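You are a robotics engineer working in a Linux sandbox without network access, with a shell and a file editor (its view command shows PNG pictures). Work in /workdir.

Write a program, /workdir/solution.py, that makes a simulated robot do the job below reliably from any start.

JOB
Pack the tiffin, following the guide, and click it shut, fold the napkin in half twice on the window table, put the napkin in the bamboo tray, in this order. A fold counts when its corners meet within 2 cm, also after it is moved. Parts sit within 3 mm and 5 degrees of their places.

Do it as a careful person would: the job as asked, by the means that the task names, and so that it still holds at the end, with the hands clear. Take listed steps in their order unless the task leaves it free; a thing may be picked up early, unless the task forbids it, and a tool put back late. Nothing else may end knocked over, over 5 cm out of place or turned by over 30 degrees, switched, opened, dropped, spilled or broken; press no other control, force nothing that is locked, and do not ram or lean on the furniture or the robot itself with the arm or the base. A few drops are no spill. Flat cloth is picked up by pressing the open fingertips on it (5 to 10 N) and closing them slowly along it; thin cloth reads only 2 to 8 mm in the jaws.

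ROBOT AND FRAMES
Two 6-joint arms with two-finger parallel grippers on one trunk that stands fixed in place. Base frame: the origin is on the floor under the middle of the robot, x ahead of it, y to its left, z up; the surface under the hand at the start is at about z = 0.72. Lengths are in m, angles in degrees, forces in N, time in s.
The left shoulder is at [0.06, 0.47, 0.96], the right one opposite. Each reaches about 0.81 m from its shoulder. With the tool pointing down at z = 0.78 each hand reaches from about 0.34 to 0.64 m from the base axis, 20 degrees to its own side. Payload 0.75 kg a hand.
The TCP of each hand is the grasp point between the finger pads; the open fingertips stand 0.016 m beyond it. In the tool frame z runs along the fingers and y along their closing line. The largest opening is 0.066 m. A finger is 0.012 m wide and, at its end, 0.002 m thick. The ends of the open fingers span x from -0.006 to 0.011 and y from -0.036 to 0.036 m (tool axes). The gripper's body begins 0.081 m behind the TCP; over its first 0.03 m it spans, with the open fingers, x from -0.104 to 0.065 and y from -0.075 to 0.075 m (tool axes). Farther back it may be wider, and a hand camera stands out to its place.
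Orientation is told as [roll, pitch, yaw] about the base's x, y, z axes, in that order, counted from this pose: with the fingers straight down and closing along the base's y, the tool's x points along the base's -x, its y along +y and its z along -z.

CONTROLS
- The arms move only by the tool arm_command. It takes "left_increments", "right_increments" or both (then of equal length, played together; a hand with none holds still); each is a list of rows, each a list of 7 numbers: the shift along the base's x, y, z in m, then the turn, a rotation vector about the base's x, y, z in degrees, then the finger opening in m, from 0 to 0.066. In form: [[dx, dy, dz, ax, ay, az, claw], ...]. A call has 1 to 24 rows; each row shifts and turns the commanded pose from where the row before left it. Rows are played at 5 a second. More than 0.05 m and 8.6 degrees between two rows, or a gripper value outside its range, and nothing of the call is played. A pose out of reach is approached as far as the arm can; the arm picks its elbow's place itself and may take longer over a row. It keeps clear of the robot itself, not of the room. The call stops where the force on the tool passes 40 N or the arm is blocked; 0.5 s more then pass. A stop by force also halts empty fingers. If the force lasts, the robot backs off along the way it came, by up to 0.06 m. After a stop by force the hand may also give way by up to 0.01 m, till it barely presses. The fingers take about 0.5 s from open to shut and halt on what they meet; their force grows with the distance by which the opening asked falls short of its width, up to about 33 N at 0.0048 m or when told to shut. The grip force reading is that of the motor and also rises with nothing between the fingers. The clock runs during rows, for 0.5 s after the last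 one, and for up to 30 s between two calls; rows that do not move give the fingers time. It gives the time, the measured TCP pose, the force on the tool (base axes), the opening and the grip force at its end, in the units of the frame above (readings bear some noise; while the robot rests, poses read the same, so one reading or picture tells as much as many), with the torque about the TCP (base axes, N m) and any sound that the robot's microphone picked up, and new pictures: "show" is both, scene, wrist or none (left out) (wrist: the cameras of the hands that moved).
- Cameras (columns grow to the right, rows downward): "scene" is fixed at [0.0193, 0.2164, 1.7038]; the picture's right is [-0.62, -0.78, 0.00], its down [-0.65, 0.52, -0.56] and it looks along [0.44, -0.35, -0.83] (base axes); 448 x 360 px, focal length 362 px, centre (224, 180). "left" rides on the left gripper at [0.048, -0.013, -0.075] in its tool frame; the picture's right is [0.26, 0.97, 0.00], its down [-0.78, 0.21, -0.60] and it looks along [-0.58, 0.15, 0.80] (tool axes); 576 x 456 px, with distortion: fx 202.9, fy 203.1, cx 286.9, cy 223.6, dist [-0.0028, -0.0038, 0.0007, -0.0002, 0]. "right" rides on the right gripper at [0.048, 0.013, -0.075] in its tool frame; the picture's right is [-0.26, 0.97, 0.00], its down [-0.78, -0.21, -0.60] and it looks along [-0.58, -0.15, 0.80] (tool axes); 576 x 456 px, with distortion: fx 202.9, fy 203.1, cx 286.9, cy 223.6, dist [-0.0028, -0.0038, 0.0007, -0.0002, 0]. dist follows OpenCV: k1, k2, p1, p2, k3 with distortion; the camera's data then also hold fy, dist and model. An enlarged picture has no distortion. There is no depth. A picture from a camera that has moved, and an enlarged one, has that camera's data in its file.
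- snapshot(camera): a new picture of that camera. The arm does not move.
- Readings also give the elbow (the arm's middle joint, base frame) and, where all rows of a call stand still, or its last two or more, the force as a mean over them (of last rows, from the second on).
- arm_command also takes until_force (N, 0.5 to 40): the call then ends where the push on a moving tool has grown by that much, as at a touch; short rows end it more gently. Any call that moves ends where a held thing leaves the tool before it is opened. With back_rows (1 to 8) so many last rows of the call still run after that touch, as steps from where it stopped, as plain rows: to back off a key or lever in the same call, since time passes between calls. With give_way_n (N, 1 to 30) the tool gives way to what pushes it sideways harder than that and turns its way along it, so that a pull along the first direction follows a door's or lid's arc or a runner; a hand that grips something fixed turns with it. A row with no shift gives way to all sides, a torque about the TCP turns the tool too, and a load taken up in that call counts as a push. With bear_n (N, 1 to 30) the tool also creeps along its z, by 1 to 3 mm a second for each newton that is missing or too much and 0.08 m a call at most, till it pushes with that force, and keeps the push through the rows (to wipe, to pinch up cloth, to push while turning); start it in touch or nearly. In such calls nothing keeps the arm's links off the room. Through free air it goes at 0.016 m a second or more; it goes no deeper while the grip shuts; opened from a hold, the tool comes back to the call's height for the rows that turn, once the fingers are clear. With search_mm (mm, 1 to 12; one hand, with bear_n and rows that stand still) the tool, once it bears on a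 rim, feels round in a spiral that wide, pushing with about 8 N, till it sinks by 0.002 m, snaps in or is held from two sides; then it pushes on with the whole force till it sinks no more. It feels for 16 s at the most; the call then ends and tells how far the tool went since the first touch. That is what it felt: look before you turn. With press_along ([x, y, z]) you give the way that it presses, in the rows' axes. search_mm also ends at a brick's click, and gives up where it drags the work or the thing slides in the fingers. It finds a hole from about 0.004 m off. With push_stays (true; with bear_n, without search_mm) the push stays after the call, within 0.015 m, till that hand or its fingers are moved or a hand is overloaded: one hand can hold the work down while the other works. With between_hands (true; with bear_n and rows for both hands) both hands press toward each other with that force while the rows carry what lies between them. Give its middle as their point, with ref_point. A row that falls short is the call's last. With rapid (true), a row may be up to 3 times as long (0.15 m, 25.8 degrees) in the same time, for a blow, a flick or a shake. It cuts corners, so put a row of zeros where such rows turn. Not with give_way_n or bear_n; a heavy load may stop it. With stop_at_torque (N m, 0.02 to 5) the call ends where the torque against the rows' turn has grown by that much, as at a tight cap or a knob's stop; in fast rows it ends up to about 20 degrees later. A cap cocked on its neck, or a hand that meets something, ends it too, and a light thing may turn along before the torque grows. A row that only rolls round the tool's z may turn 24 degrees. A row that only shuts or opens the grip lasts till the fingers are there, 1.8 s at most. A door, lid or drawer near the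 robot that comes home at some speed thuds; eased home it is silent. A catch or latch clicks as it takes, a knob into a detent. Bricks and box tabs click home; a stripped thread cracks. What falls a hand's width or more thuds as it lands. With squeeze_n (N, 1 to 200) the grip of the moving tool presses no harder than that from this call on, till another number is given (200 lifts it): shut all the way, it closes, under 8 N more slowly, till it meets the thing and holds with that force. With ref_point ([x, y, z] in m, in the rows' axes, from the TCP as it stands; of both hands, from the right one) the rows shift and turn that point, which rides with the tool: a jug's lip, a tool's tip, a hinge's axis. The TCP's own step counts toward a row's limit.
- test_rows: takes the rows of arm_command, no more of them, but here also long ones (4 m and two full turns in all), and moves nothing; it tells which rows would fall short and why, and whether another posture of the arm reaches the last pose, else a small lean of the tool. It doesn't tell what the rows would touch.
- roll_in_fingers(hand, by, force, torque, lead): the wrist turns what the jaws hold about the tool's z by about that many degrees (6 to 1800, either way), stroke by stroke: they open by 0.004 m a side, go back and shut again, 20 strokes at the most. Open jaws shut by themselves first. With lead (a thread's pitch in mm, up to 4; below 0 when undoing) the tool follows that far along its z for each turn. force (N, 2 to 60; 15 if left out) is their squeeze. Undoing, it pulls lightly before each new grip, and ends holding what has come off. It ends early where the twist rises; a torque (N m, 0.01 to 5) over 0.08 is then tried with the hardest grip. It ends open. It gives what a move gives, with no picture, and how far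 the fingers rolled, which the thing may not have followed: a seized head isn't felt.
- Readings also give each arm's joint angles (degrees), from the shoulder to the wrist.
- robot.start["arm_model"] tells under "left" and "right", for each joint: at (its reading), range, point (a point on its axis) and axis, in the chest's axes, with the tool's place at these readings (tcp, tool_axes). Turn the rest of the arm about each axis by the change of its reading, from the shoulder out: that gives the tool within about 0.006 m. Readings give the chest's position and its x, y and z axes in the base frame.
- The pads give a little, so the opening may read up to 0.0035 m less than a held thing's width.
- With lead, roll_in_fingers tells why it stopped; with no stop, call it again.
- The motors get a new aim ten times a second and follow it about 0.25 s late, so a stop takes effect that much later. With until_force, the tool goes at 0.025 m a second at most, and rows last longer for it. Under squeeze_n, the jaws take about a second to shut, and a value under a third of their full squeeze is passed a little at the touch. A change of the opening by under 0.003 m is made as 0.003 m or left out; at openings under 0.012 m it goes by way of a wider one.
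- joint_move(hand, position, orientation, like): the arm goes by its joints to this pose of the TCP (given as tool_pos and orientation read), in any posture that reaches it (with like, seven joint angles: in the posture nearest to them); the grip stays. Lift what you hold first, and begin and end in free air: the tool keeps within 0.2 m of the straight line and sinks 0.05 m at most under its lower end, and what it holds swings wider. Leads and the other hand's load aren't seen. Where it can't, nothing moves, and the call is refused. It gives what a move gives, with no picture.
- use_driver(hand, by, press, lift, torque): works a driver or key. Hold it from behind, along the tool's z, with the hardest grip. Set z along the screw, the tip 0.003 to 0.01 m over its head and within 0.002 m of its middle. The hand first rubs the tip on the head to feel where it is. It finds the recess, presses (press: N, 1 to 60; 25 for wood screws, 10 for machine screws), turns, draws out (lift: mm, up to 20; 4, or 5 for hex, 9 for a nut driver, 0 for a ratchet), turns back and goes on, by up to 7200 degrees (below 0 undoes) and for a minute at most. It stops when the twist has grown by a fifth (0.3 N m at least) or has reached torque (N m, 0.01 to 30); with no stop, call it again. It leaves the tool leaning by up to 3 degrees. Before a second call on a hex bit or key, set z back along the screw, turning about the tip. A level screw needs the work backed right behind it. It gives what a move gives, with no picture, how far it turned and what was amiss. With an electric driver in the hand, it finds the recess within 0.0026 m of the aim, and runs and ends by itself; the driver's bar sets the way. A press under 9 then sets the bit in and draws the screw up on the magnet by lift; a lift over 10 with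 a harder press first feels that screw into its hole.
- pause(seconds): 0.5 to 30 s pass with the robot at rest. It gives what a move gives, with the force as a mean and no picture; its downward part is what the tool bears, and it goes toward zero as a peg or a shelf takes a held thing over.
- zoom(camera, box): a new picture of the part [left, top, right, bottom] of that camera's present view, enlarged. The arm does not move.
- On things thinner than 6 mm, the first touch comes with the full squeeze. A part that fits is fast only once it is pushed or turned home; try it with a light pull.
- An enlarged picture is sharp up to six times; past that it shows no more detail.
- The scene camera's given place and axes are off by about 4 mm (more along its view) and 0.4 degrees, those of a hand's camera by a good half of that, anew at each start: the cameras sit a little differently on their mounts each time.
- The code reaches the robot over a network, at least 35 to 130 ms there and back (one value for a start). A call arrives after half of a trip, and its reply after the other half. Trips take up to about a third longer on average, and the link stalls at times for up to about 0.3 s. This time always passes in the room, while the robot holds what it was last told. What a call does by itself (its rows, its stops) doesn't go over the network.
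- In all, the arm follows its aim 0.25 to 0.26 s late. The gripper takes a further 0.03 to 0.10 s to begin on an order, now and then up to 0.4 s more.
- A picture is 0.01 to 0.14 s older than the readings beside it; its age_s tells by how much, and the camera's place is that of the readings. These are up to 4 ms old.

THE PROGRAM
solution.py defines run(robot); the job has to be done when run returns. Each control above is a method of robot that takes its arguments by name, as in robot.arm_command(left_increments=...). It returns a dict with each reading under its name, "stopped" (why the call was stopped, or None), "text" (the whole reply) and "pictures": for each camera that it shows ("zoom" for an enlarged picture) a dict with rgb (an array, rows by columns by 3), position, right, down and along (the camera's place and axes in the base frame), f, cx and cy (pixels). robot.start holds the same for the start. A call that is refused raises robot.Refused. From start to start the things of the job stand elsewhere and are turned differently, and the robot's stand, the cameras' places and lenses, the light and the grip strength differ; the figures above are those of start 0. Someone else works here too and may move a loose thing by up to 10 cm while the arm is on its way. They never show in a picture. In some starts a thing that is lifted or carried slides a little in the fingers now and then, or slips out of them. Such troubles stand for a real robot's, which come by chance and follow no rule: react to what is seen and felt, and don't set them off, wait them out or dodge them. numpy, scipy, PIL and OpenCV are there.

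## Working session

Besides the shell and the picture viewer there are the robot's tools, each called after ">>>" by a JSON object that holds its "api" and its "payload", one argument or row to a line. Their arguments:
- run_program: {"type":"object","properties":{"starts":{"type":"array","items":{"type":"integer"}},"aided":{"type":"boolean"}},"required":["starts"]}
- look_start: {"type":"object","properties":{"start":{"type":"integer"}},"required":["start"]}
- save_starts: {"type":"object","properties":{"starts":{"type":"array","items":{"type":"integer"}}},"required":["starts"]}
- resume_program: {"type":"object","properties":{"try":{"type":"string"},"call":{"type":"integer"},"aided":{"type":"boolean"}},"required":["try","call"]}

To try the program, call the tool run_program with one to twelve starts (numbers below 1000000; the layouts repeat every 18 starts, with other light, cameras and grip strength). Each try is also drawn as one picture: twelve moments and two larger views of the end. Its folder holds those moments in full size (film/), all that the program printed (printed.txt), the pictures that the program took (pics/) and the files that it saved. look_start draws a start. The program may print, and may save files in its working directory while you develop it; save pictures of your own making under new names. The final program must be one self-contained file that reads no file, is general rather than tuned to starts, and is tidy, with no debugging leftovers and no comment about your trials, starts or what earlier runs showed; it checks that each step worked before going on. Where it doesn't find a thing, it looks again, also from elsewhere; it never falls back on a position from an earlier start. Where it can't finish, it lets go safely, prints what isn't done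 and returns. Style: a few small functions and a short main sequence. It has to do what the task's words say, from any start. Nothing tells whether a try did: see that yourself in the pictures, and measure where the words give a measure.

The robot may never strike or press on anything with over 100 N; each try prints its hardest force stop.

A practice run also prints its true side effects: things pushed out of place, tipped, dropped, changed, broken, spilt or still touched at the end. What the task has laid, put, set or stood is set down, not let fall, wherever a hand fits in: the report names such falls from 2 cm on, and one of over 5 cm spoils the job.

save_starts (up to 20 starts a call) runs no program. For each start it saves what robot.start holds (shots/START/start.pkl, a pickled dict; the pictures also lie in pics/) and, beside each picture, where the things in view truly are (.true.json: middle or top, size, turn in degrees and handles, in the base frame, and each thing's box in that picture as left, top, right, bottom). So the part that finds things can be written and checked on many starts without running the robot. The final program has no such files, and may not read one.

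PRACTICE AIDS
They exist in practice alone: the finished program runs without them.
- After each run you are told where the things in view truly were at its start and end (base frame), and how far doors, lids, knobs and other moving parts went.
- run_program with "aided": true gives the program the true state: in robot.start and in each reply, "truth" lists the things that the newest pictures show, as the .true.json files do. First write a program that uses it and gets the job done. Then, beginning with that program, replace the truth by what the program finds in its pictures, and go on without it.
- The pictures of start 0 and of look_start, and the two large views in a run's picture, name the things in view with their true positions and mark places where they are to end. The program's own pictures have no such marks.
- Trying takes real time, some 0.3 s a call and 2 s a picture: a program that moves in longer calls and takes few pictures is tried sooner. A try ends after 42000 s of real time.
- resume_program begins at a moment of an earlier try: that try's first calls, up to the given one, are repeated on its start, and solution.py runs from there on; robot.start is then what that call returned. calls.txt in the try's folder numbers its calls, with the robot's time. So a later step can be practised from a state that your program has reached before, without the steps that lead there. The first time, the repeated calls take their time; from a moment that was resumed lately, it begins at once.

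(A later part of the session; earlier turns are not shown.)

>>> {"api": "run_program", "payload": {
  "starts": [218,219,220,221,222,223,224,225,226,227]
}}

```text
start 218: the program ran to its end; ended at 1110 s after 848 calls; force stops 0; side effects: none; picture: runs/181_start218/film.png
truly, at the start (base frame, m): yellow rice tin middle [0.575, -0.418, 0.752], turned -91.0 degrees; roti roll middle [0.344, -0.376, 0.739], turned 93.0 degrees; roti roll middle [0.358, -0.438, 0.739], turned -47.0 degrees; roti roll middle [0.462, -0.429, 0.739], turned -76.0 degrees; laddoo sweet middle [0.642, -0.199, 0.747], turned -9.0 degrees; laddoo sweet middle [0.55, -0.282, 0.747], turned -91.0 degrees; laddoo sweet middle [0.647, -0.094, 0.736], turned -139.0 degrees; laddoo sweet middle [0.645, -0.27, 0.747], turned 7.0 degrees; red tiffin tin middle [0.377, -0.55, 0.752], turned -91.0 degrees; green tiffin tin middle [0.459, -0.678, 0.755], turned -91.0 degrees; tiffin lid middle [0.561, -0.568, 0.744], turned -91.0 degrees; napkin middle [0.445, 0.134, 0.72], its own corners [[0.276, 0.224, 0.721], [0.351, -0.025, 0.721], [0.604, 0.047, 0.721], [0.529, 0.296, 0.722]], 100% lying open; tray top [0.417, -0.241, 0.733], turned -91.0 degrees; bamboo tray middle [0.417, -0.241, 0.739], turned -91.0 degrees; blue board middle [0.48, -0.441, 0.724], turned -91.0 degrees
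truly, at the end (base frame, m): yellow rice tin middle [0.572, -0.419, 0.752], turned -90.0 degrees; red tiffin tin middle [0.572, -0.419, 0.792], turned -91.0 degrees; green tiffin tin middle [0.572, -0.419, 0.835], turned -90.0 degrees; tiffin lid middle [0.572, -0.419, 0.871], turned -92.0 degrees; napkin middle [0.415, -0.237, 0.737], its own corners [[0.36, -0.176, 0.737], [0.357, -0.175, 0.734], [0.357, -0.172, 0.735], [0.359, -0.174, 0.736]], 27% lying open; tray top [0.417, -0.241, 0.733], turned -91.0 degrees; bamboo tray middle [0.417, -0.241, 0.739], turned -91.0 degrees; blue board middle [0.48, -0.441, 0.724], turned -91.0 degrees

start 219: the program ran to its end; ended at 887 s after 663 calls; force stops 0; side effects: none; picture: runs/181_start219/film.png
truly, at the start (base frame, m): yellow rice tin middle [0.53, -0.465, 0.752], turned -90.0 degrees; roti roll middle [0.294, -0.465, 0.739], turned 0.0 degrees; roti roll middle [0.354, -0.465, 0.739], turned 0.0 degrees; roti roll middle [0.426, -0.442, 0.739], turned 148.0 degrees; laddoo sweet middle [0.501, -0.255, 0.747], turned -90.0 degrees; laddoo sweet middle [0.501, -0.33, 0.747], turned -90.0 degrees; laddoo sweet middle [0.593, -0.206, 0.747], turned 36.0 degrees; laddoo sweet middle [0.569, -0.33, 0.747], turned -90.0 degrees; red tiffin tin middle [0.335, -0.602, 0.752], turned -90.0 degrees; green tiffin tin middle [0.42, -0.728, 0.755], turned -90.0 degrees; tiffin lid middle [0.52, -0.615, 0.744], turned -90.0 degrees; napkin middle [0.433, 0.092, 0.72], its own corners [[0.309, 0.237, 0.721], [0.288, -0.022, 0.721], [0.55, -0.046, 0.721], [0.571, 0.213, 0.722]], 100% lying open; tray top [0.367, -0.265, 0.733], turned -88.0 degrees; bamboo tray middle [0.367, -0.265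, 0.739], turned -88.0 degrees; blue board middle [0.435, -0.49, 0.724], turned -90.0 degrees
truly, at the end (base frame, m): yellow rice tin middle [0.537, -0.46, 0.752], turned -90.0 degrees; red tiffin tin middle [0.537, -0.46, 0.792], turned -89.0 degrees; green tiffin tin middle [0.537, -0.46, 0.835], turned -88.0 degrees; tiffin lid middle [0.537, -0.46, 0.871], turned -90.0 degrees; napkin middle [0.37, -0.264, 0.738], its own corners [[0.305, -0.203, 0.736], [0.311, -0.205, 0.734], [0.31, -0.203, 0.735], [0.313, -0.197, 0.736]], 26% lying open; tray top [0.367, -0.265, 0.733], turned -88.0 degrees; bamboo tray middle [0.367, -0.265, 0.739], turned -88.0 degrees; blue board middle [0.435, -0.49, 0.724], turned -90.0 degrees

start 220: the program ran to its end; ended at 900 s after 688 calls; force stops 0; side effects: none; picture: runs/181_start220/film.png
truly, at the start (base frame, m): yellow rice tin middle [0.528, -0.429, 0.752], turned -90.0 degrees; roti roll middle [0.309, -0.409, 0.739], turned 97.0 degrees; roti roll middle [0.431, -0.532, 0.739], turned -172.0 degrees; roti roll middle [0.412, -0.43, 0.739], turned 0.0 degrees; laddoo sweet middle [0.498, -0.219, 0.747], turned -90.0 degrees; laddoo sweet middle [0.498, -0.294, 0.747], turned -90.0 degrees; laddoo sweet middle [0.593, -0.217, 0.747], turned 163.0 degrees; laddoo sweet middle [0.593, -0.297, 0.747], turned -177.0 degrees; red tiffin tin middle [0.333, -0.567, 0.752], turned -90.0 degrees; green tiffin tin middle [0.419, -0.693, 0.755], turned -90.0 degrees; tiffin lid middle [0.518, -0.579, 0.744], turned -90.0 degrees; napkin middle [0.361, 0.124, 0.72], its own corners [[0.215, 0.247, 0.721], [0.236, -0.013, 0.721], [0.498, 0.005, 0.721], [0.477, 0.264, 0.722]], 100% lying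 open; window table top [0.605, -0.45, 0.72], turned -90.0 degrees; tray top [0.364, -0.257, 0.733], turned -90.0 degrees; bamboo tray middle [0.364, -0.257, 0.739], turned -90.0 degrees; blue board middle [0.433, -0.455, 0.724], turned -90.0 degrees
truly, at the end (base frame, m): yellow rice tin middle [0.534, -0.427, 0.752], turned -90.0 degrees; red tiffin tin middle [0.534, -0.427, 0.792], turned -87.0 degrees; green tiffin tin middle [0.534, -0.427, 0.835], turned -90.0 degrees; tiffin lid middle [0.534, -0.427, 0.871], turned -90.0 degrees; napkin middle [0.366, -0.254, 0.738], its own corners [[0.317, -0.184, 0.735], [0.301, -0.208, 0.734], [0.304, -0.188, 0.734], [0.31, -0.185, 0.735]], 28% lying open; window table top [0.605, -0.45, 0.72], turned -90.0 degrees; tray top [0.364, -0.257, 0.733], turned -90.0 degrees; bamboo tray middle [0.364, -0.257, 0.739], turned -90.0 degrees; blue board middle [0.433, -0.455, 0.724], turned -90.0 degrees

start 221: the program ran to its end; ended at 933 s after 727 calls; force stops 0; side effects: none; picture: runs/181_start221/film.png
truly, at the start (base frame, m): yellow rice tin middle [0.549, -0.444, 0.752], turned -105.0 degrees; roti roll middle [0.294, -0.465, 0.739], turned 0.0 degrees; roti roll middle [0.353, -0.445, 0.739], turned -95.0 degrees; roti roll middle [0.414, -0.465, 0.739], turned 0.0 degrees; laddoo sweet middle [0.514, -0.217, 0.747], turned 164.0 degrees; laddoo sweet middle [0.501, -0.33, 0.747], turned -90.0 degrees; laddoo sweet middle [0.569, -0.255, 0.747], turned -90.0 degrees; laddoo sweet middle [0.599, -0.312, 0.747], turned -76.0 degrees; red tiffin tin middle [0.335, -0.602, 0.752], turned -90.0 degrees; green tiffin tin middle [0.42, -0.728, 0.755], turned -90.0 degrees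; tiffin lid middle [0.52, -0.615, 0.744], turned -90.0 degrees; napkin middle [0.371, 0.098, 0.72], its own corners [[0.254, 0.249, 0.721], [0.221, -0.009, 0.721], [0.481, -0.046, 0.721], [0.514, 0.212, 0.722]], 100% lying open; tray top [0.367, -0.292, 0.733], turned -90.0 degrees; bamboo tray middle [0.367, -0.292, 0.739], turned -90.0 degrees; blue board middle [0.435, -0.49, 0.724], turned -90.0 degrees
truly, at the end (base frame, m): yellow rice tin middle [0.55, -0.445, 0.752], turned -104.0 degrees; red tiffin tin middle [0.55, -0.445, 0.792], turned -90.0 degrees; green tiffin tin middle [0.55, -0.445, 0.835], turned -88.0 degrees; tiffin lid middle [0.55, -0.445, 0.871], turned -90.0 degrees; napkin middle [0.366, -0.284, 0.737], its own corners [[0.306, -0.226, 0.736], [0.307, -0.22, 0.734], [0.305, -0.219, 0.735], [0.311, -0.222, 0.736]], 26% lying open; tray top [0.367, -0.292, 0.733], turned -90.0 degrees; bamboo tray middle [0.367, -0.292, 0.739], turned -90.0 degrees; blue board middle [0.435, -0.49, 0.724], turned -90.0 degrees

start 222: the program ran to its end; ended at 902 s after 683 calls; force stops 0; side effects: none; picture: runs/181_start222/film.png
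truly, at the start (base frame, m): yellow rice tin middle [0.53, -0.465, 0.752], turned -90.0 degrees; roti roll middle [0.302, -0.484, 0.739], turned -146.0 degrees; roti roll middle [0.354, -0.465, 0.739], turned 0.0 degrees; roti roll middle [0.414, -0.465, 0.739], turned 0.0 degrees; laddoo sweet middle [0.501, -0.255, 0.747], turned -90.0 degrees; laddoo sweet middle [0.501, -0.33, 0.747], turned -90.0 degrees; laddoo sweet middle [0.569, -0.255, 0.747], turned -90.0 degrees; laddoo sweet middle [0.569, -0.33, 0.747], turned -90.0 degrees; red tiffin tin middle [0.335, -0.602, 0.752], turned -90.0 degrees; green tiffin tin middle [0.42, -0.728, 0.755], turned -90.0 degrees; tiffin lid middle [0.52, -0.615, 0.744], turned -90.0 degrees; napkin middle [0.429, 0.079, 0.72], its own corners [[0.319, 0.235, 0.721], [0.274, -0.021, 0.721], [0.532, -0.07, 0.721], [0.577, 0.186, 0.722]], 100% lying open; window table top [0.605, -0.45, 0.72], turned -90.0 degrees; tray top [0.367, -0.292, 0.733], turned -90.0 degrees; bamboo tray middle [0.367, -0.292, 0.739], turned -90.0 degrees; blue board middle [0.435, -0.49, 0.724], turned -90.0 degrees
truly, at the end (base frame, m): yellow rice tin middle [0.533, -0.464, 0.752], turned -90.0 degrees; red tiffin tin middle [0.533, -0.464, 0.792], turned -87.0 degrees; green tiffin tin middle [0.533, -0.464, 0.835], turned -87.0 degrees; tiffin lid middle [0.533, -0.464, 0.871], turned -90.0 degrees; napkin middle [0.367, -0.288, 0.737], its own corners [[0.306, -0.228, 0.736], [0.308, -0.227, 0.734], [0.31, -0.223, 0.735], [0.312, -0.223, 0.736]], 27% lying open; tray top [0.367, -0.292, 0.733], turned -90.0 degrees; bamboo tray middle [0.367, -0.292, 0.739], turned -90.0 degrees; blue board middle [0.435, -0.49, 0.724], turned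 -90.0 degrees

start 223: the program ran to its end; ended at 857 s after 633 calls; force stops 0; side effects: none; picture: runs/181_start223/film.png
truly, at the start (base frame, m): yellow rice tin middle [0.525, -0.463, 0.752], turned -90.0 degrees; roti roll middle [0.289, -0.462, 0.739], turned 0.0 degrees; roti roll middle [0.339, -0.478, 0.739], turned -157.0 degrees; roti roll middle [0.409, -0.462, 0.739], turned 0.0 degrees; laddoo sweet middle [0.497, -0.253, 0.747], turned -90.0 degrees; laddoo sweet middle [0.497, -0.328, 0.747], turned -90.0 degrees; laddoo sweet middle [0.565, -0.253, 0.747], turned -90.0 degrees; laddoo sweet middle [0.565, -0.328, 0.747], turned -90.0 degrees; red tiffin tin middle [0.329, -0.599, 0.752], turned -90.0 degrees; green tiffin tin middle [0.414, -0.725, 0.755], turned -90.0 degrees; tiffin lid middle [0.514, -0.613, 0.744], turned -90.0 degrees; napkin middle [0.403, 0.103, 0.72], its own corners [[0.305, 0.267, 0.721], [0.24, 0.015, 0.721], [0.494, -0.054, 0.721], [0.559, 0.198, 0.722]], 100% lying open; tray top [0.363, -0.289, 0.733], turned -90.0 degrees; bamboo tray middle [0.363, -0.289, 0.739], turned -90.0 degrees; blue board middle [0.43, -0.488, 0.724], turned -90.0 degrees
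truly, at the end (base frame, m): yellow rice tin middle [0.528, -0.459, 0.752], turned -90.0 degrees; red tiffin tin middle [0.528, -0.459, 0.792], turned -88.0 degrees; green tiffin tin middle [0.528, -0.459, 0.835], turned -89.0 degrees; tiffin lid middle [0.528, -0.459, 0.871], turned -92.0 degrees; napkin middle [0.364, -0.28, 0.738], its own corners [[0.301, -0.222, 0.736], [0.303, -0.218, 0.734], [0.302, -0.219, 0.734], [0.308, -0.215, 0.736]], 27% lying open; tray top [0.363, -0.289, 0.733], turned -90.0 degrees; bamboo tray middle [0.363, -0.289, 0.739], turned -90.0 degrees; blue board middle [0.43, -0.488, 0.724], turned -90.0 degrees

start 224: the program ran to its end; ended at 889 s after 675 calls; force stops 0; side effects: none; picture: runs/181_start224/film.png
truly, at the start (base frame, m): yellow rice tin middle [0.53, -0.465, 0.752], turned -90.0 degrees; roti roll middle [0.286, -0.484, 0.739], turned 3.0 degrees; roti roll middle [0.354, -0.465, 0.739], turned 0.0 degrees; roti roll middle [0.414, -0.465, 0.739], turned 0.0 degrees; laddoo sweet middle [0.456, -0.22, 0.747], turned -20.0 degrees; laddoo sweet middle [0.501, -0.33, 0.747], turned -90.0 degrees; laddoo sweet middle [0.566, -0.212, 0.747], turned 37.0 degrees; laddoo sweet middle [0.534, -0.274, 0.747], turned 173.0 degrees; red tiffin tin middle [0.335, -0.602, 0.752], turned -90.0 degrees; green tiffin tin middle [0.42, -0.728, 0.755], turned -90.0 degrees; tiffin lid middle [0.52, -0.615, 0.744], turned -90.0 degrees; napkin middle [0.398, 0.098, 0.72], its own corners [[0.26, 0.229, 0.721], [0.266, -0.031, 0.721], [0.529, -0.029, 0.721], [0.523, 0.231, 0.722]], 100% lying open; tray top [0.314, -0.304, 0.733], turned -88.0 degrees; bamboo tray middle [0.314, -0.304,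 0.739], turned -88.0 degrees; blue board middle [0.435, -0.49, 0.724], turned -90.0 degrees
truly, at the end (base frame, m): yellow rice tin middle [0.534, -0.464, 0.752], turned -90.0 degrees; red tiffin tin middle [0.534, -0.464, 0.792], turned -87.0 degrees; green tiffin tin middle [0.534, -0.464, 0.835], turned -89.0 degrees; tiffin lid middle [0.534, -0.464, 0.871], turned -90.0 degrees; napkin middle [0.324, -0.296, 0.738], its own corners [[0.253, -0.244, 0.736], [0.256, -0.247, 0.734], [0.256, -0.244, 0.734], [0.257, -0.238, 0.736]], 26% lying open; tray top [0.314, -0.304, 0.733], turned -88.0 degrees; bamboo tray middle [0.314, -0.304, 0.739], turned -88.0 degrees; blue board middle [0.435, -0.49, 0.724], turned -90.0 degrees

start 225: the program ran to its end; ended at 708 s after 589 calls; force stops 0; side effects: none; picture: runs/181_start225/film.png
truly, at the start (base frame, m): yellow rice tin middle [0.588, -0.419, 0.752], turned 166.0 degrees; roti roll middle [0.339, -0.383, 0.739], turned 4.0 degrees; roti roll middle [0.419, -0.394, 0.739], turned -11.0 degrees; roti roll middle [0.465, -0.408, 0.739], turned 0.0 degrees; laddoo sweet middle [0.704, -0.141, 0.736], turned 84.0 degrees; laddoo sweet middle [0.553, -0.274, 0.747], turned -90.0 degrees; laddoo sweet middle [0.622, -0.199, 0.747], turned -90.0 degrees; laddoo sweet middle [0.64, -0.269, 0.747], turned -55.0 degrees; red tiffin tin middle [0.385, -0.545, 0.752], turned -90.0 degrees; green tiffin tin middle [0.469, -0.671, 0.755], turned -90.0 degrees; tiffin lid middle [0.57, -0.559, 0.744], turned -90.0 degrees; napkin middle [0.445, 0.154, 0.72], its own corners [[0.348, 0.318, 0.721], [0.282, 0.067, 0.721], [0.536, -0.003, 0.721], [0.601, 0.248, 0.722]], 100% lying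 open; window table top [0.655, -0.4, 0.72], turned -90.0 degrees; tray top [0.419, -0.235, 0.733], turned -90.0 degrees; bamboo tray middle [0.419, -0.235, 0.739], turned -90.0 degrees; blue board middle [0.486, -0.433, 0.724], turned -90.0 degrees
truly, at the end (base frame, m): yellow rice tin middle [0.599, -0.417, 0.752], turned 167.0 degrees; roti roll middle [0.599, -0.39, 0.783], turned -93.0 degrees; roti roll middle [0.601, -0.441, 0.783], turned -88.0 degrees; laddoo sweet middle [0.704, -0.141, 0.736], turned 84.0 degrees; laddoo sweet middle [0.62, -0.437, 0.831], turned -158.0 degrees; laddoo sweet middle [0.618, -0.396, 0.831], turned -59.0 degrees; laddoo sweet middle [0.58, -0.399, 0.831], turned 91.0 degrees; red tiffin tin middle [0.599, -0.417, 0.792], turned -87.0 degrees; green tiffin tin middle [0.599, -0.417, 0.835], turned -85.0 degrees; tiffin lid middle [0.57, -0.559, 0.744], turned -90.0 degrees; napkin middle [0.445, 0.154, 0.72], its own corners [[0.348, 0.318, 0.721], [0.282, 0.067, 0.721], [0.536, -0.003, 0.721], [0.601, 0.248, 0.722]], 100% lying open; window table top [0.655, -0.4, 0.72], turned -90.0 degrees; tray top [0.42, -0.235, 0.733], turned -90.0 degrees; bamboo tray middle [0.42, -0.235, 0.739], turned -90.0 degrees; blue board middle [0.486, -0.433, 0.724], turned -90.0 degrees
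laddoo: the laddoo cannot be taken; trying again
laddoo: the laddoo cannot be taken; trying again
laddoo: the laddoo cannot be taken; trying again
laddoo: the laddoo cannot be taken; trying again
laddoo: the laddoo cannot be taken; trying again
laddoo: the laddoo cannot be taken; trying again
laddoo: the laddoo cannot be taken; trying again
laddoo: the laddoo cannot be taken; trying again
laddoo: the laddoo cannot be taken; trying again
laddoo: the laddoo cannot be taken; trying again
laddoo: the laddoo cannot be taken; trying again
laddoo: the laddoo cannot be taken; trying again
laddoo: the laddoo cannot be taken; trying again
laddoo: the laddoo cannot be taken; trying again
Not done: pack the tiffin; fold the napkin twice; put the napkin in the tray (the laddoo is not in its place)

start 226: the program ran to its end; ended at 1006 s after 794 calls; force stops 0; side effects: none; picture: runs/181_start226/film.png
truly, at the start (base frame, m): yellow rice tin middle [0.535, -0.453, 0.752], turned -89.0 degrees; roti roll middle [0.299, -0.459, 0.739], turned 1.0 degrees; roti roll middle [0.359, -0.457, 0.739], turned 1.0 degrees; roti roll middle [0.405, -0.439, 0.739], turned 9.0 degrees; laddoo sweet middle [0.5, -0.244, 0.747], turned -89.0 degrees; laddoo sweet middle [0.512, -0.302, 0.747], turned 120.0 degrees; laddoo sweet middle [0.583, -0.214, 0.747], turned -130.0 degrees; laddoo sweet middle [0.574, -0.298, 0.747], turned 79.0 degrees; red tiffin tin middle [0.343, -0.595, 0.752], turned -89.0 degrees; green tiffin tin middle [0.431, -0.718, 0.755], turned -89.0 degrees; tiffin lid middle [0.528, -0.603, 0.744], turned -89.0 degrees; napkin middle [0.437, 0.135, 0.72], its own corners [[0.295, 0.264, 0.721], [0.307, 0.004, 0.721], [0.57, 0.012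, 0.721], [0.558, 0.272, 0.722]], 100% lying open; window table top [0.605, -0.45, 0.72], turned -90.0 degrees; tray top [0.367, -0.284, 0.733], turned -89.0 degrees; bamboo tray middle [0.367, -0.284, 0.739], turned -89.0 degrees; blue board middle [0.44, -0.48, 0.724], turned -89.0 degrees
truly, at the end (base frame, m): yellow rice tin middle [0.535, -0.451, 0.752], turned -88.0 degrees; red tiffin tin middle [0.535, -0.451, 0.792], turned -85.0 degrees; green tiffin tin middle [0.535, -0.451, 0.835], turned -87.0 degrees; tiffin lid middle [0.535, -0.451, 0.871], turned -88.0 degrees; napkin middle [0.375, -0.283, 0.738], its own corners [[0.312, -0.227, 0.736], [0.32, -0.22, 0.734], [0.316, -0.221, 0.734], [0.316, -0.217, 0.736]], 27% lying open; window table top [0.605, -0.45, 0.72], turned -90.0 degrees; tray top [0.368, -0.284, 0.733], turned -89.0 degrees; bamboo tray middle [0.368, -0.284, 0.739], turned -89.0 degrees; blue board middle [0.441, -0.48, 0.724], turned -89.0 degrees

start 227: the program ran to its end; ended at 895 s after 694 calls; force stops 0; side effects: none; picture: runs/181_start227/film.png
truly, at the start (base frame, m): yellow rice tin middle [0.526, -0.451, 0.752], turned -93.0 degrees; roti roll middle [0.298, -0.412, 0.739], turned 3.0 degrees; roti roll middle [0.35, -0.441, 0.739], turned -3.0 degrees; roti roll middle [0.411, -0.468, 0.739], turned -149.0 degrees; laddoo sweet middle [0.513, -0.22, 0.747], turned 91.0 degrees; laddoo sweet middle [0.508, -0.284, 0.747], turned -31.0 degrees; laddoo sweet middle [0.577, -0.244, 0.747], turned -93.0 degrees; laddoo sweet middle [0.572, -0.319, 0.747], turned -93.0 degrees; red tiffin tin middle [0.323, -0.577, 0.752], turned -93.0 degrees; green tiffin tin middle [0.401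, -0.708, 0.755], turned -93.0 degrees; tiffin lid middle [0.507, -0.601, 0.744], turned -93.0 degrees; napkin middle [0.433, 0.131, 0.72], its own corners [[0.308, 0.275, 0.721], [0.289, 0.016, 0.721], [0.551, -0.006, 0.721], [0.57, 0.253, 0.722]], 100% lying open; window table top [0.605, -0.45, 0.72], turned -90.0 degrees; tray top [0.373, -0.269, 0.733], turned -93.0 degrees; bamboo tray middle [0.373, -0.269, 0.739], turned -93.0 degrees; blue board middle [0.429, -0.471, 0.724], turned -93.0 degrees
truly, at the end (base frame, m): yellow rice tin middle [0.53, -0.452, 0.752], turned -95.0 degrees; red tiffin tin middle [0.53, -0.452, 0.792], turned -92.0 degrees; green tiffin tin middle [0.53, -0.452, 0.835], turned -94.0 degrees; tiffin lid middle [0.53, -0.452, 0.871], turned -94.0 degrees; napkin middle [0.374, -0.254, 0.737], its own corners [[0.31, -0.195, 0.736], [0.316, -0.19, 0.734], [0.316, -0.189, 0.735], [0.316, -0.191, 0.736]], 28% lying open; window table top [0.605, -0.45, 0.72], turned -90.0 degrees; tray top [0.373, -0.269, 0.733], turned -93.0 degrees; bamboo tray middle [0.373, -0.269, 0.739], turned -93.0 degrees; blue board middle [0.43, -0.471, 0.724], turned -93.0 degrees
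```

```bash
cd /workdir; cat off.py; OMP_NUM_THREADS=1 timeout 560 python3 food.py 181 2>&1 | cut -c1-220
```

```text
import pickle, numpy as np, cv2
exec(open('lib.py').read()); exec(open('t_common.py').read())
from mont import mont
class FakeRobot:
    def __init__(s,start): s.start=start
def load(f,start=0,sel=slice(0,70)):
    st=pickle.load(open(f,'rb')); s0=pickle.load(open(f'shots/{start%18}/start.pkl','rb')); s0['arm_model']=st['model']
    d=Dev(FakeRobot(s0),f); d.views=[]
    for e in st['log'][sel]:
        A=d.R if e['side']=='right' else d.L; A.q=e['q']; A.width=e['width']; v=View(e['pic'],A); v.tag=e['tag']; v.truth=e['truth']; d.views.append(v)
    return d
def draw(v,pts,col=(0,255,0),im=None,r=2):
    im=np.uint8(np.clip(v.rgb,0,255)).copy() if im is None else im
    for p in v.project(np.array(pts,float).reshape(-1,3)):
        if abs(p).max()<2000: cv2.circle(im,tuple(np.int32(p*16)),r*16,col,1,cv2.LINE_AA,4)
    return im
def ortho(v,c,half,z=0.721,cell=0.0005,pts=()):
    P=Plan(c[:2],half,cell); im,seen=P.lay(v,v.rgb,z); im=np.uint8(np.clip(im,0,255)).copy()
    for p in pts:
        u=(np.array(p[:2])-P.xy[0,0])/cell; cv2.drawMarker(im,(int(round(u[1])),int(round(u[0]))),(0,255,0),cv2.MARKER_CROSS,9,1)
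    return im[::-1,::-1].copy()
def showcloth(v,c,half=.16,pts=()):
    C=Cloth([v],c,half); im=ortho(v,c,half,z=.722,cell=.001)[::-1,::-1].copy()
    im[~C.mask]//=2
    for p in C.rim: u=np.int32(np.round((p-C.plan.xy[0,0])/.001)); im[u[0],u[1]]=(0,255,255)
    for p in pts:
        if p is not None: u=(p[:2]-C.plan.xy[0,0])/.001; cv2.circle(im,(int(round(u[1])),int(round(u[0]))),3,(0,0,255),-1)
    return im[::-1,::-1].copy()
import json,glob
def final_views(folder,sel=slice(1,12),side='right',A=None):
    s0=pickle.load(open('shots/0/start.pkl','rb')); B=Arm(FakeRobot(s0),side); seat=View(s0['pictures'][side],B).seat; A=A or B; V=[]
    ws=[v[-1] for v in BOARD_VIEWS]
    for k,f in list(enumerate(sorted(glob.glob(folder+'/pics/*_%s.json'%side),key=lambda f:int(f.split('/')[-1].split('_')[0]))))[sel]:
        j=json.load(open(f)); j['rgb']=cv2.imread(f[:-4]+'png')[...,::-1].copy()
        rot=Rotation.from_matrix(np.transpose([j[k] for k in('right','down','along')])).as_matrix()@seat[1].T
        o=A.offsets; A.offsets=0*o; A.q=A.posture(np.array(j['position'])-rot@seat[0],rot,-1); A.offsets=o; A.width=ws[k-1] if 0<k<7 and side=='right' else OPEN
        if A.q is None: continue
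        v=View(j,A); v.tag=f.split('/')[-1][:-5]; V.append(v)
    return A,V
def final_bench(folder):
    f=sorted(glob.glob(folder+'/pics/*_scene.json'))[1]; j=json.load(open(f)); j['rgb']=cv2.imread(f[:-4]+'png')[...,::-1].copy()
    A,V=final_views(folder,slice(1,7)); return Bench(A,calibrate(V,find_board([View(j)]))),V
218 [0,23]y0 [-2,-24]y0 [-1,1]y-1? | [20,-19] [-19,22] [19,18] [-19,-18]
219 [-1,23]y0 [0,-24]y0 [-1,0]y0? | [18,-20] [-20,19] [19,18] [-18,-19]
220 [-1,23]y0 [-1,-24]y0 [0,-1]y0? | [19,-19] [-19,19] [19,19] [-19,-20]
221 [0,23]y-1 [-1,-23]y0 [-1,-1]y0? | [20,-19] [-19,20] [19,19] [-19,-20]
222 [0,23]y0 [0,-24]y0 [-1,0]y-2? | [19,-20] [-19,20] [20,20] [-20,-21]
223 [0,22]y0 [0,-23]y0 [1,-1]y0? | [19,-19] [-20,19] [18,20] [-18,-20]
224 [-1,23]y0 [0,-24]y-1 [-1,0]y1? | [21,-18] [-20,20] [20,20] [-19,-20]
225 [0,25]y1 [0,-25]y0 [-1,-1]y0 | laddoo ?
226 [-2,23]y0 [-3,-23]y0 [-2,-1]y0? | [19,-20] [-19,20] [19,19] [-19,-20]
227 [1,23]y0 [-1,-24]y0 [0,3]y1 | [20,-20] [-19,20] [20,19] [-19,-19]
```

```bash
cd /workdir && ./build.sh >/dev/null; ./final.sh >/dev/null; cat > an69.py <<'EOF'
from off import *
import off
off.DEBUG=lambda *a:None
for run in ['181_start225','174_start207']:
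    B,V=final_bench('runs/'+run); A=B.arm
    print(run,'off',np.degrees(A.offsets).round(1),'board',B.board,'lim',np.degrees(A.limits).round().tolist())
    p=on_board(B.board,np.array([.704-.486,-.141+.433,TABLE_Z+.0168])); t=Thing('laddoo',p); B.things=[t]
    y=bearing(p-A.shoulder)
    for lean in np.arange(.6,1.4,.1):
        pose=tip_pose(p-.002*UP,hand_pose(y,lean,y)); out=[]
        for back in (0,.02,.05,.09):
            s=(pose[0]+back*away(pose[1]),pose[1]); q=A.posture(*s,-1)
            out.append('%s r%d'%(None if q is None else np.degrees(q-A.offsets)[[1,2,4]].round(1).tolist(),1e3*room(B,t,s,.054)))
        print('%.1f'%lean,out)
EOF
OMP_NUM_THREADS=1 python3 an69.py; ls runs/181_start220/pics | wc -l; ls runs/181_start220/pics | grep png | sort -n | tail -24 | tr '\n' ' '
```

```text
181_start225 off [-1.7  0.1 -0.5  4.4 -0.8 -0.3] board [ 0.493 -0.434 -0.014] lim [[-175.0, 175.0], [-104.0, 70.0], [2.0, 178.0], [-175.0, 175.0], [-105.0, 126.0], [-175.0, 175.0]]
0.6 ['None r11', 'None r30', '[69.4, 29.9, 47.6] r53', '[60.8, 39.7, 46.4] r81']
0.7 ['[75.3, 29.7, 36.1] r10', '[69.4, 38.0, 33.7] r29', '[62.6, 46.2, 32.3] r55', '[55.1, 53.8, 32.2] r84']
0.8 ['[70.5, 42.6, 22.4] r10', '[65.6, 48.9, 20.9] r28', '[59.3, 56.3, 19.9] r56', '[51.8, 63.7, 19.9] r87']
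0.9 ['[68.4, 50.3, 11.0] r10', '[63.8, 56.3, 9.6] r28', 'None r55', 'None r90']
1.0 ['None r4', 'None r22', 'None r48', 'None r83']
1.1 ['None r-5', 'None r11', 'None r37', 'None r71']
1.2 ['None r-15', 'None r0', 'None r25', 'None r58']
1.3 ['None r-25', 'None r-10', 'None r13', 'None r45']
174_start207 off [-1.7 -0.  -0.3  4.3 -0.9 -0.3] board [ 0.492 -0.434 -0.015] lim [[-175.0, 175.0], [-104.0, 70.0], [2.0, 178.0], [-175.0, 175.0], [-105.0, 126.0], [-175.0, 175.0]]
0.6 ['None r11', 'None r30', '[68.9, 30.9, 47.0] r53', '[60.5, 40.3, 46.0] r81']
0.7 ['[74.8, 30.8, 35.6] r10', '[69.1, 38.6, 33.4] r29', '[62.4, 46.7, 32.0] r55', '[54.9, 54.2, 32.0] r84']
0.8 ['[70.2, 43.1, 22.1] r10', '[65.4, 49.3, 20.7] r28', '[59.1, 56.6, 19.7] r56', '[51.7, 63.9, 19.8] r87']
0.9 ['[68.2, 50.7, 10.7] r10', 'None r28', 'None r55', 'None r90']
1.0 ['None r4', 'None r22', 'None r48', 'None r83']
1.1 ['None r-5', 'None r11', 'None r37', 'None r71']
1.2 ['None r-15', 'None r0', 'None r25', 'None r58']
1.3 ['None r-25', 'None r-10', 'None r13', 'None r45']
184
516_left.png 518_left.png 523_left.png 525_left.png 529_left.png 530_right.png 542_left.png 543_right.png 545_left.png 546_right.png 559_left.png 561_left.png 564_left.png 566_left.png 587_left.png 631_right.png 654_left.png 657_left.png 659_left.png 677_left.png 680_left.png 697_left.png 726_right.png 739_right.png 
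```

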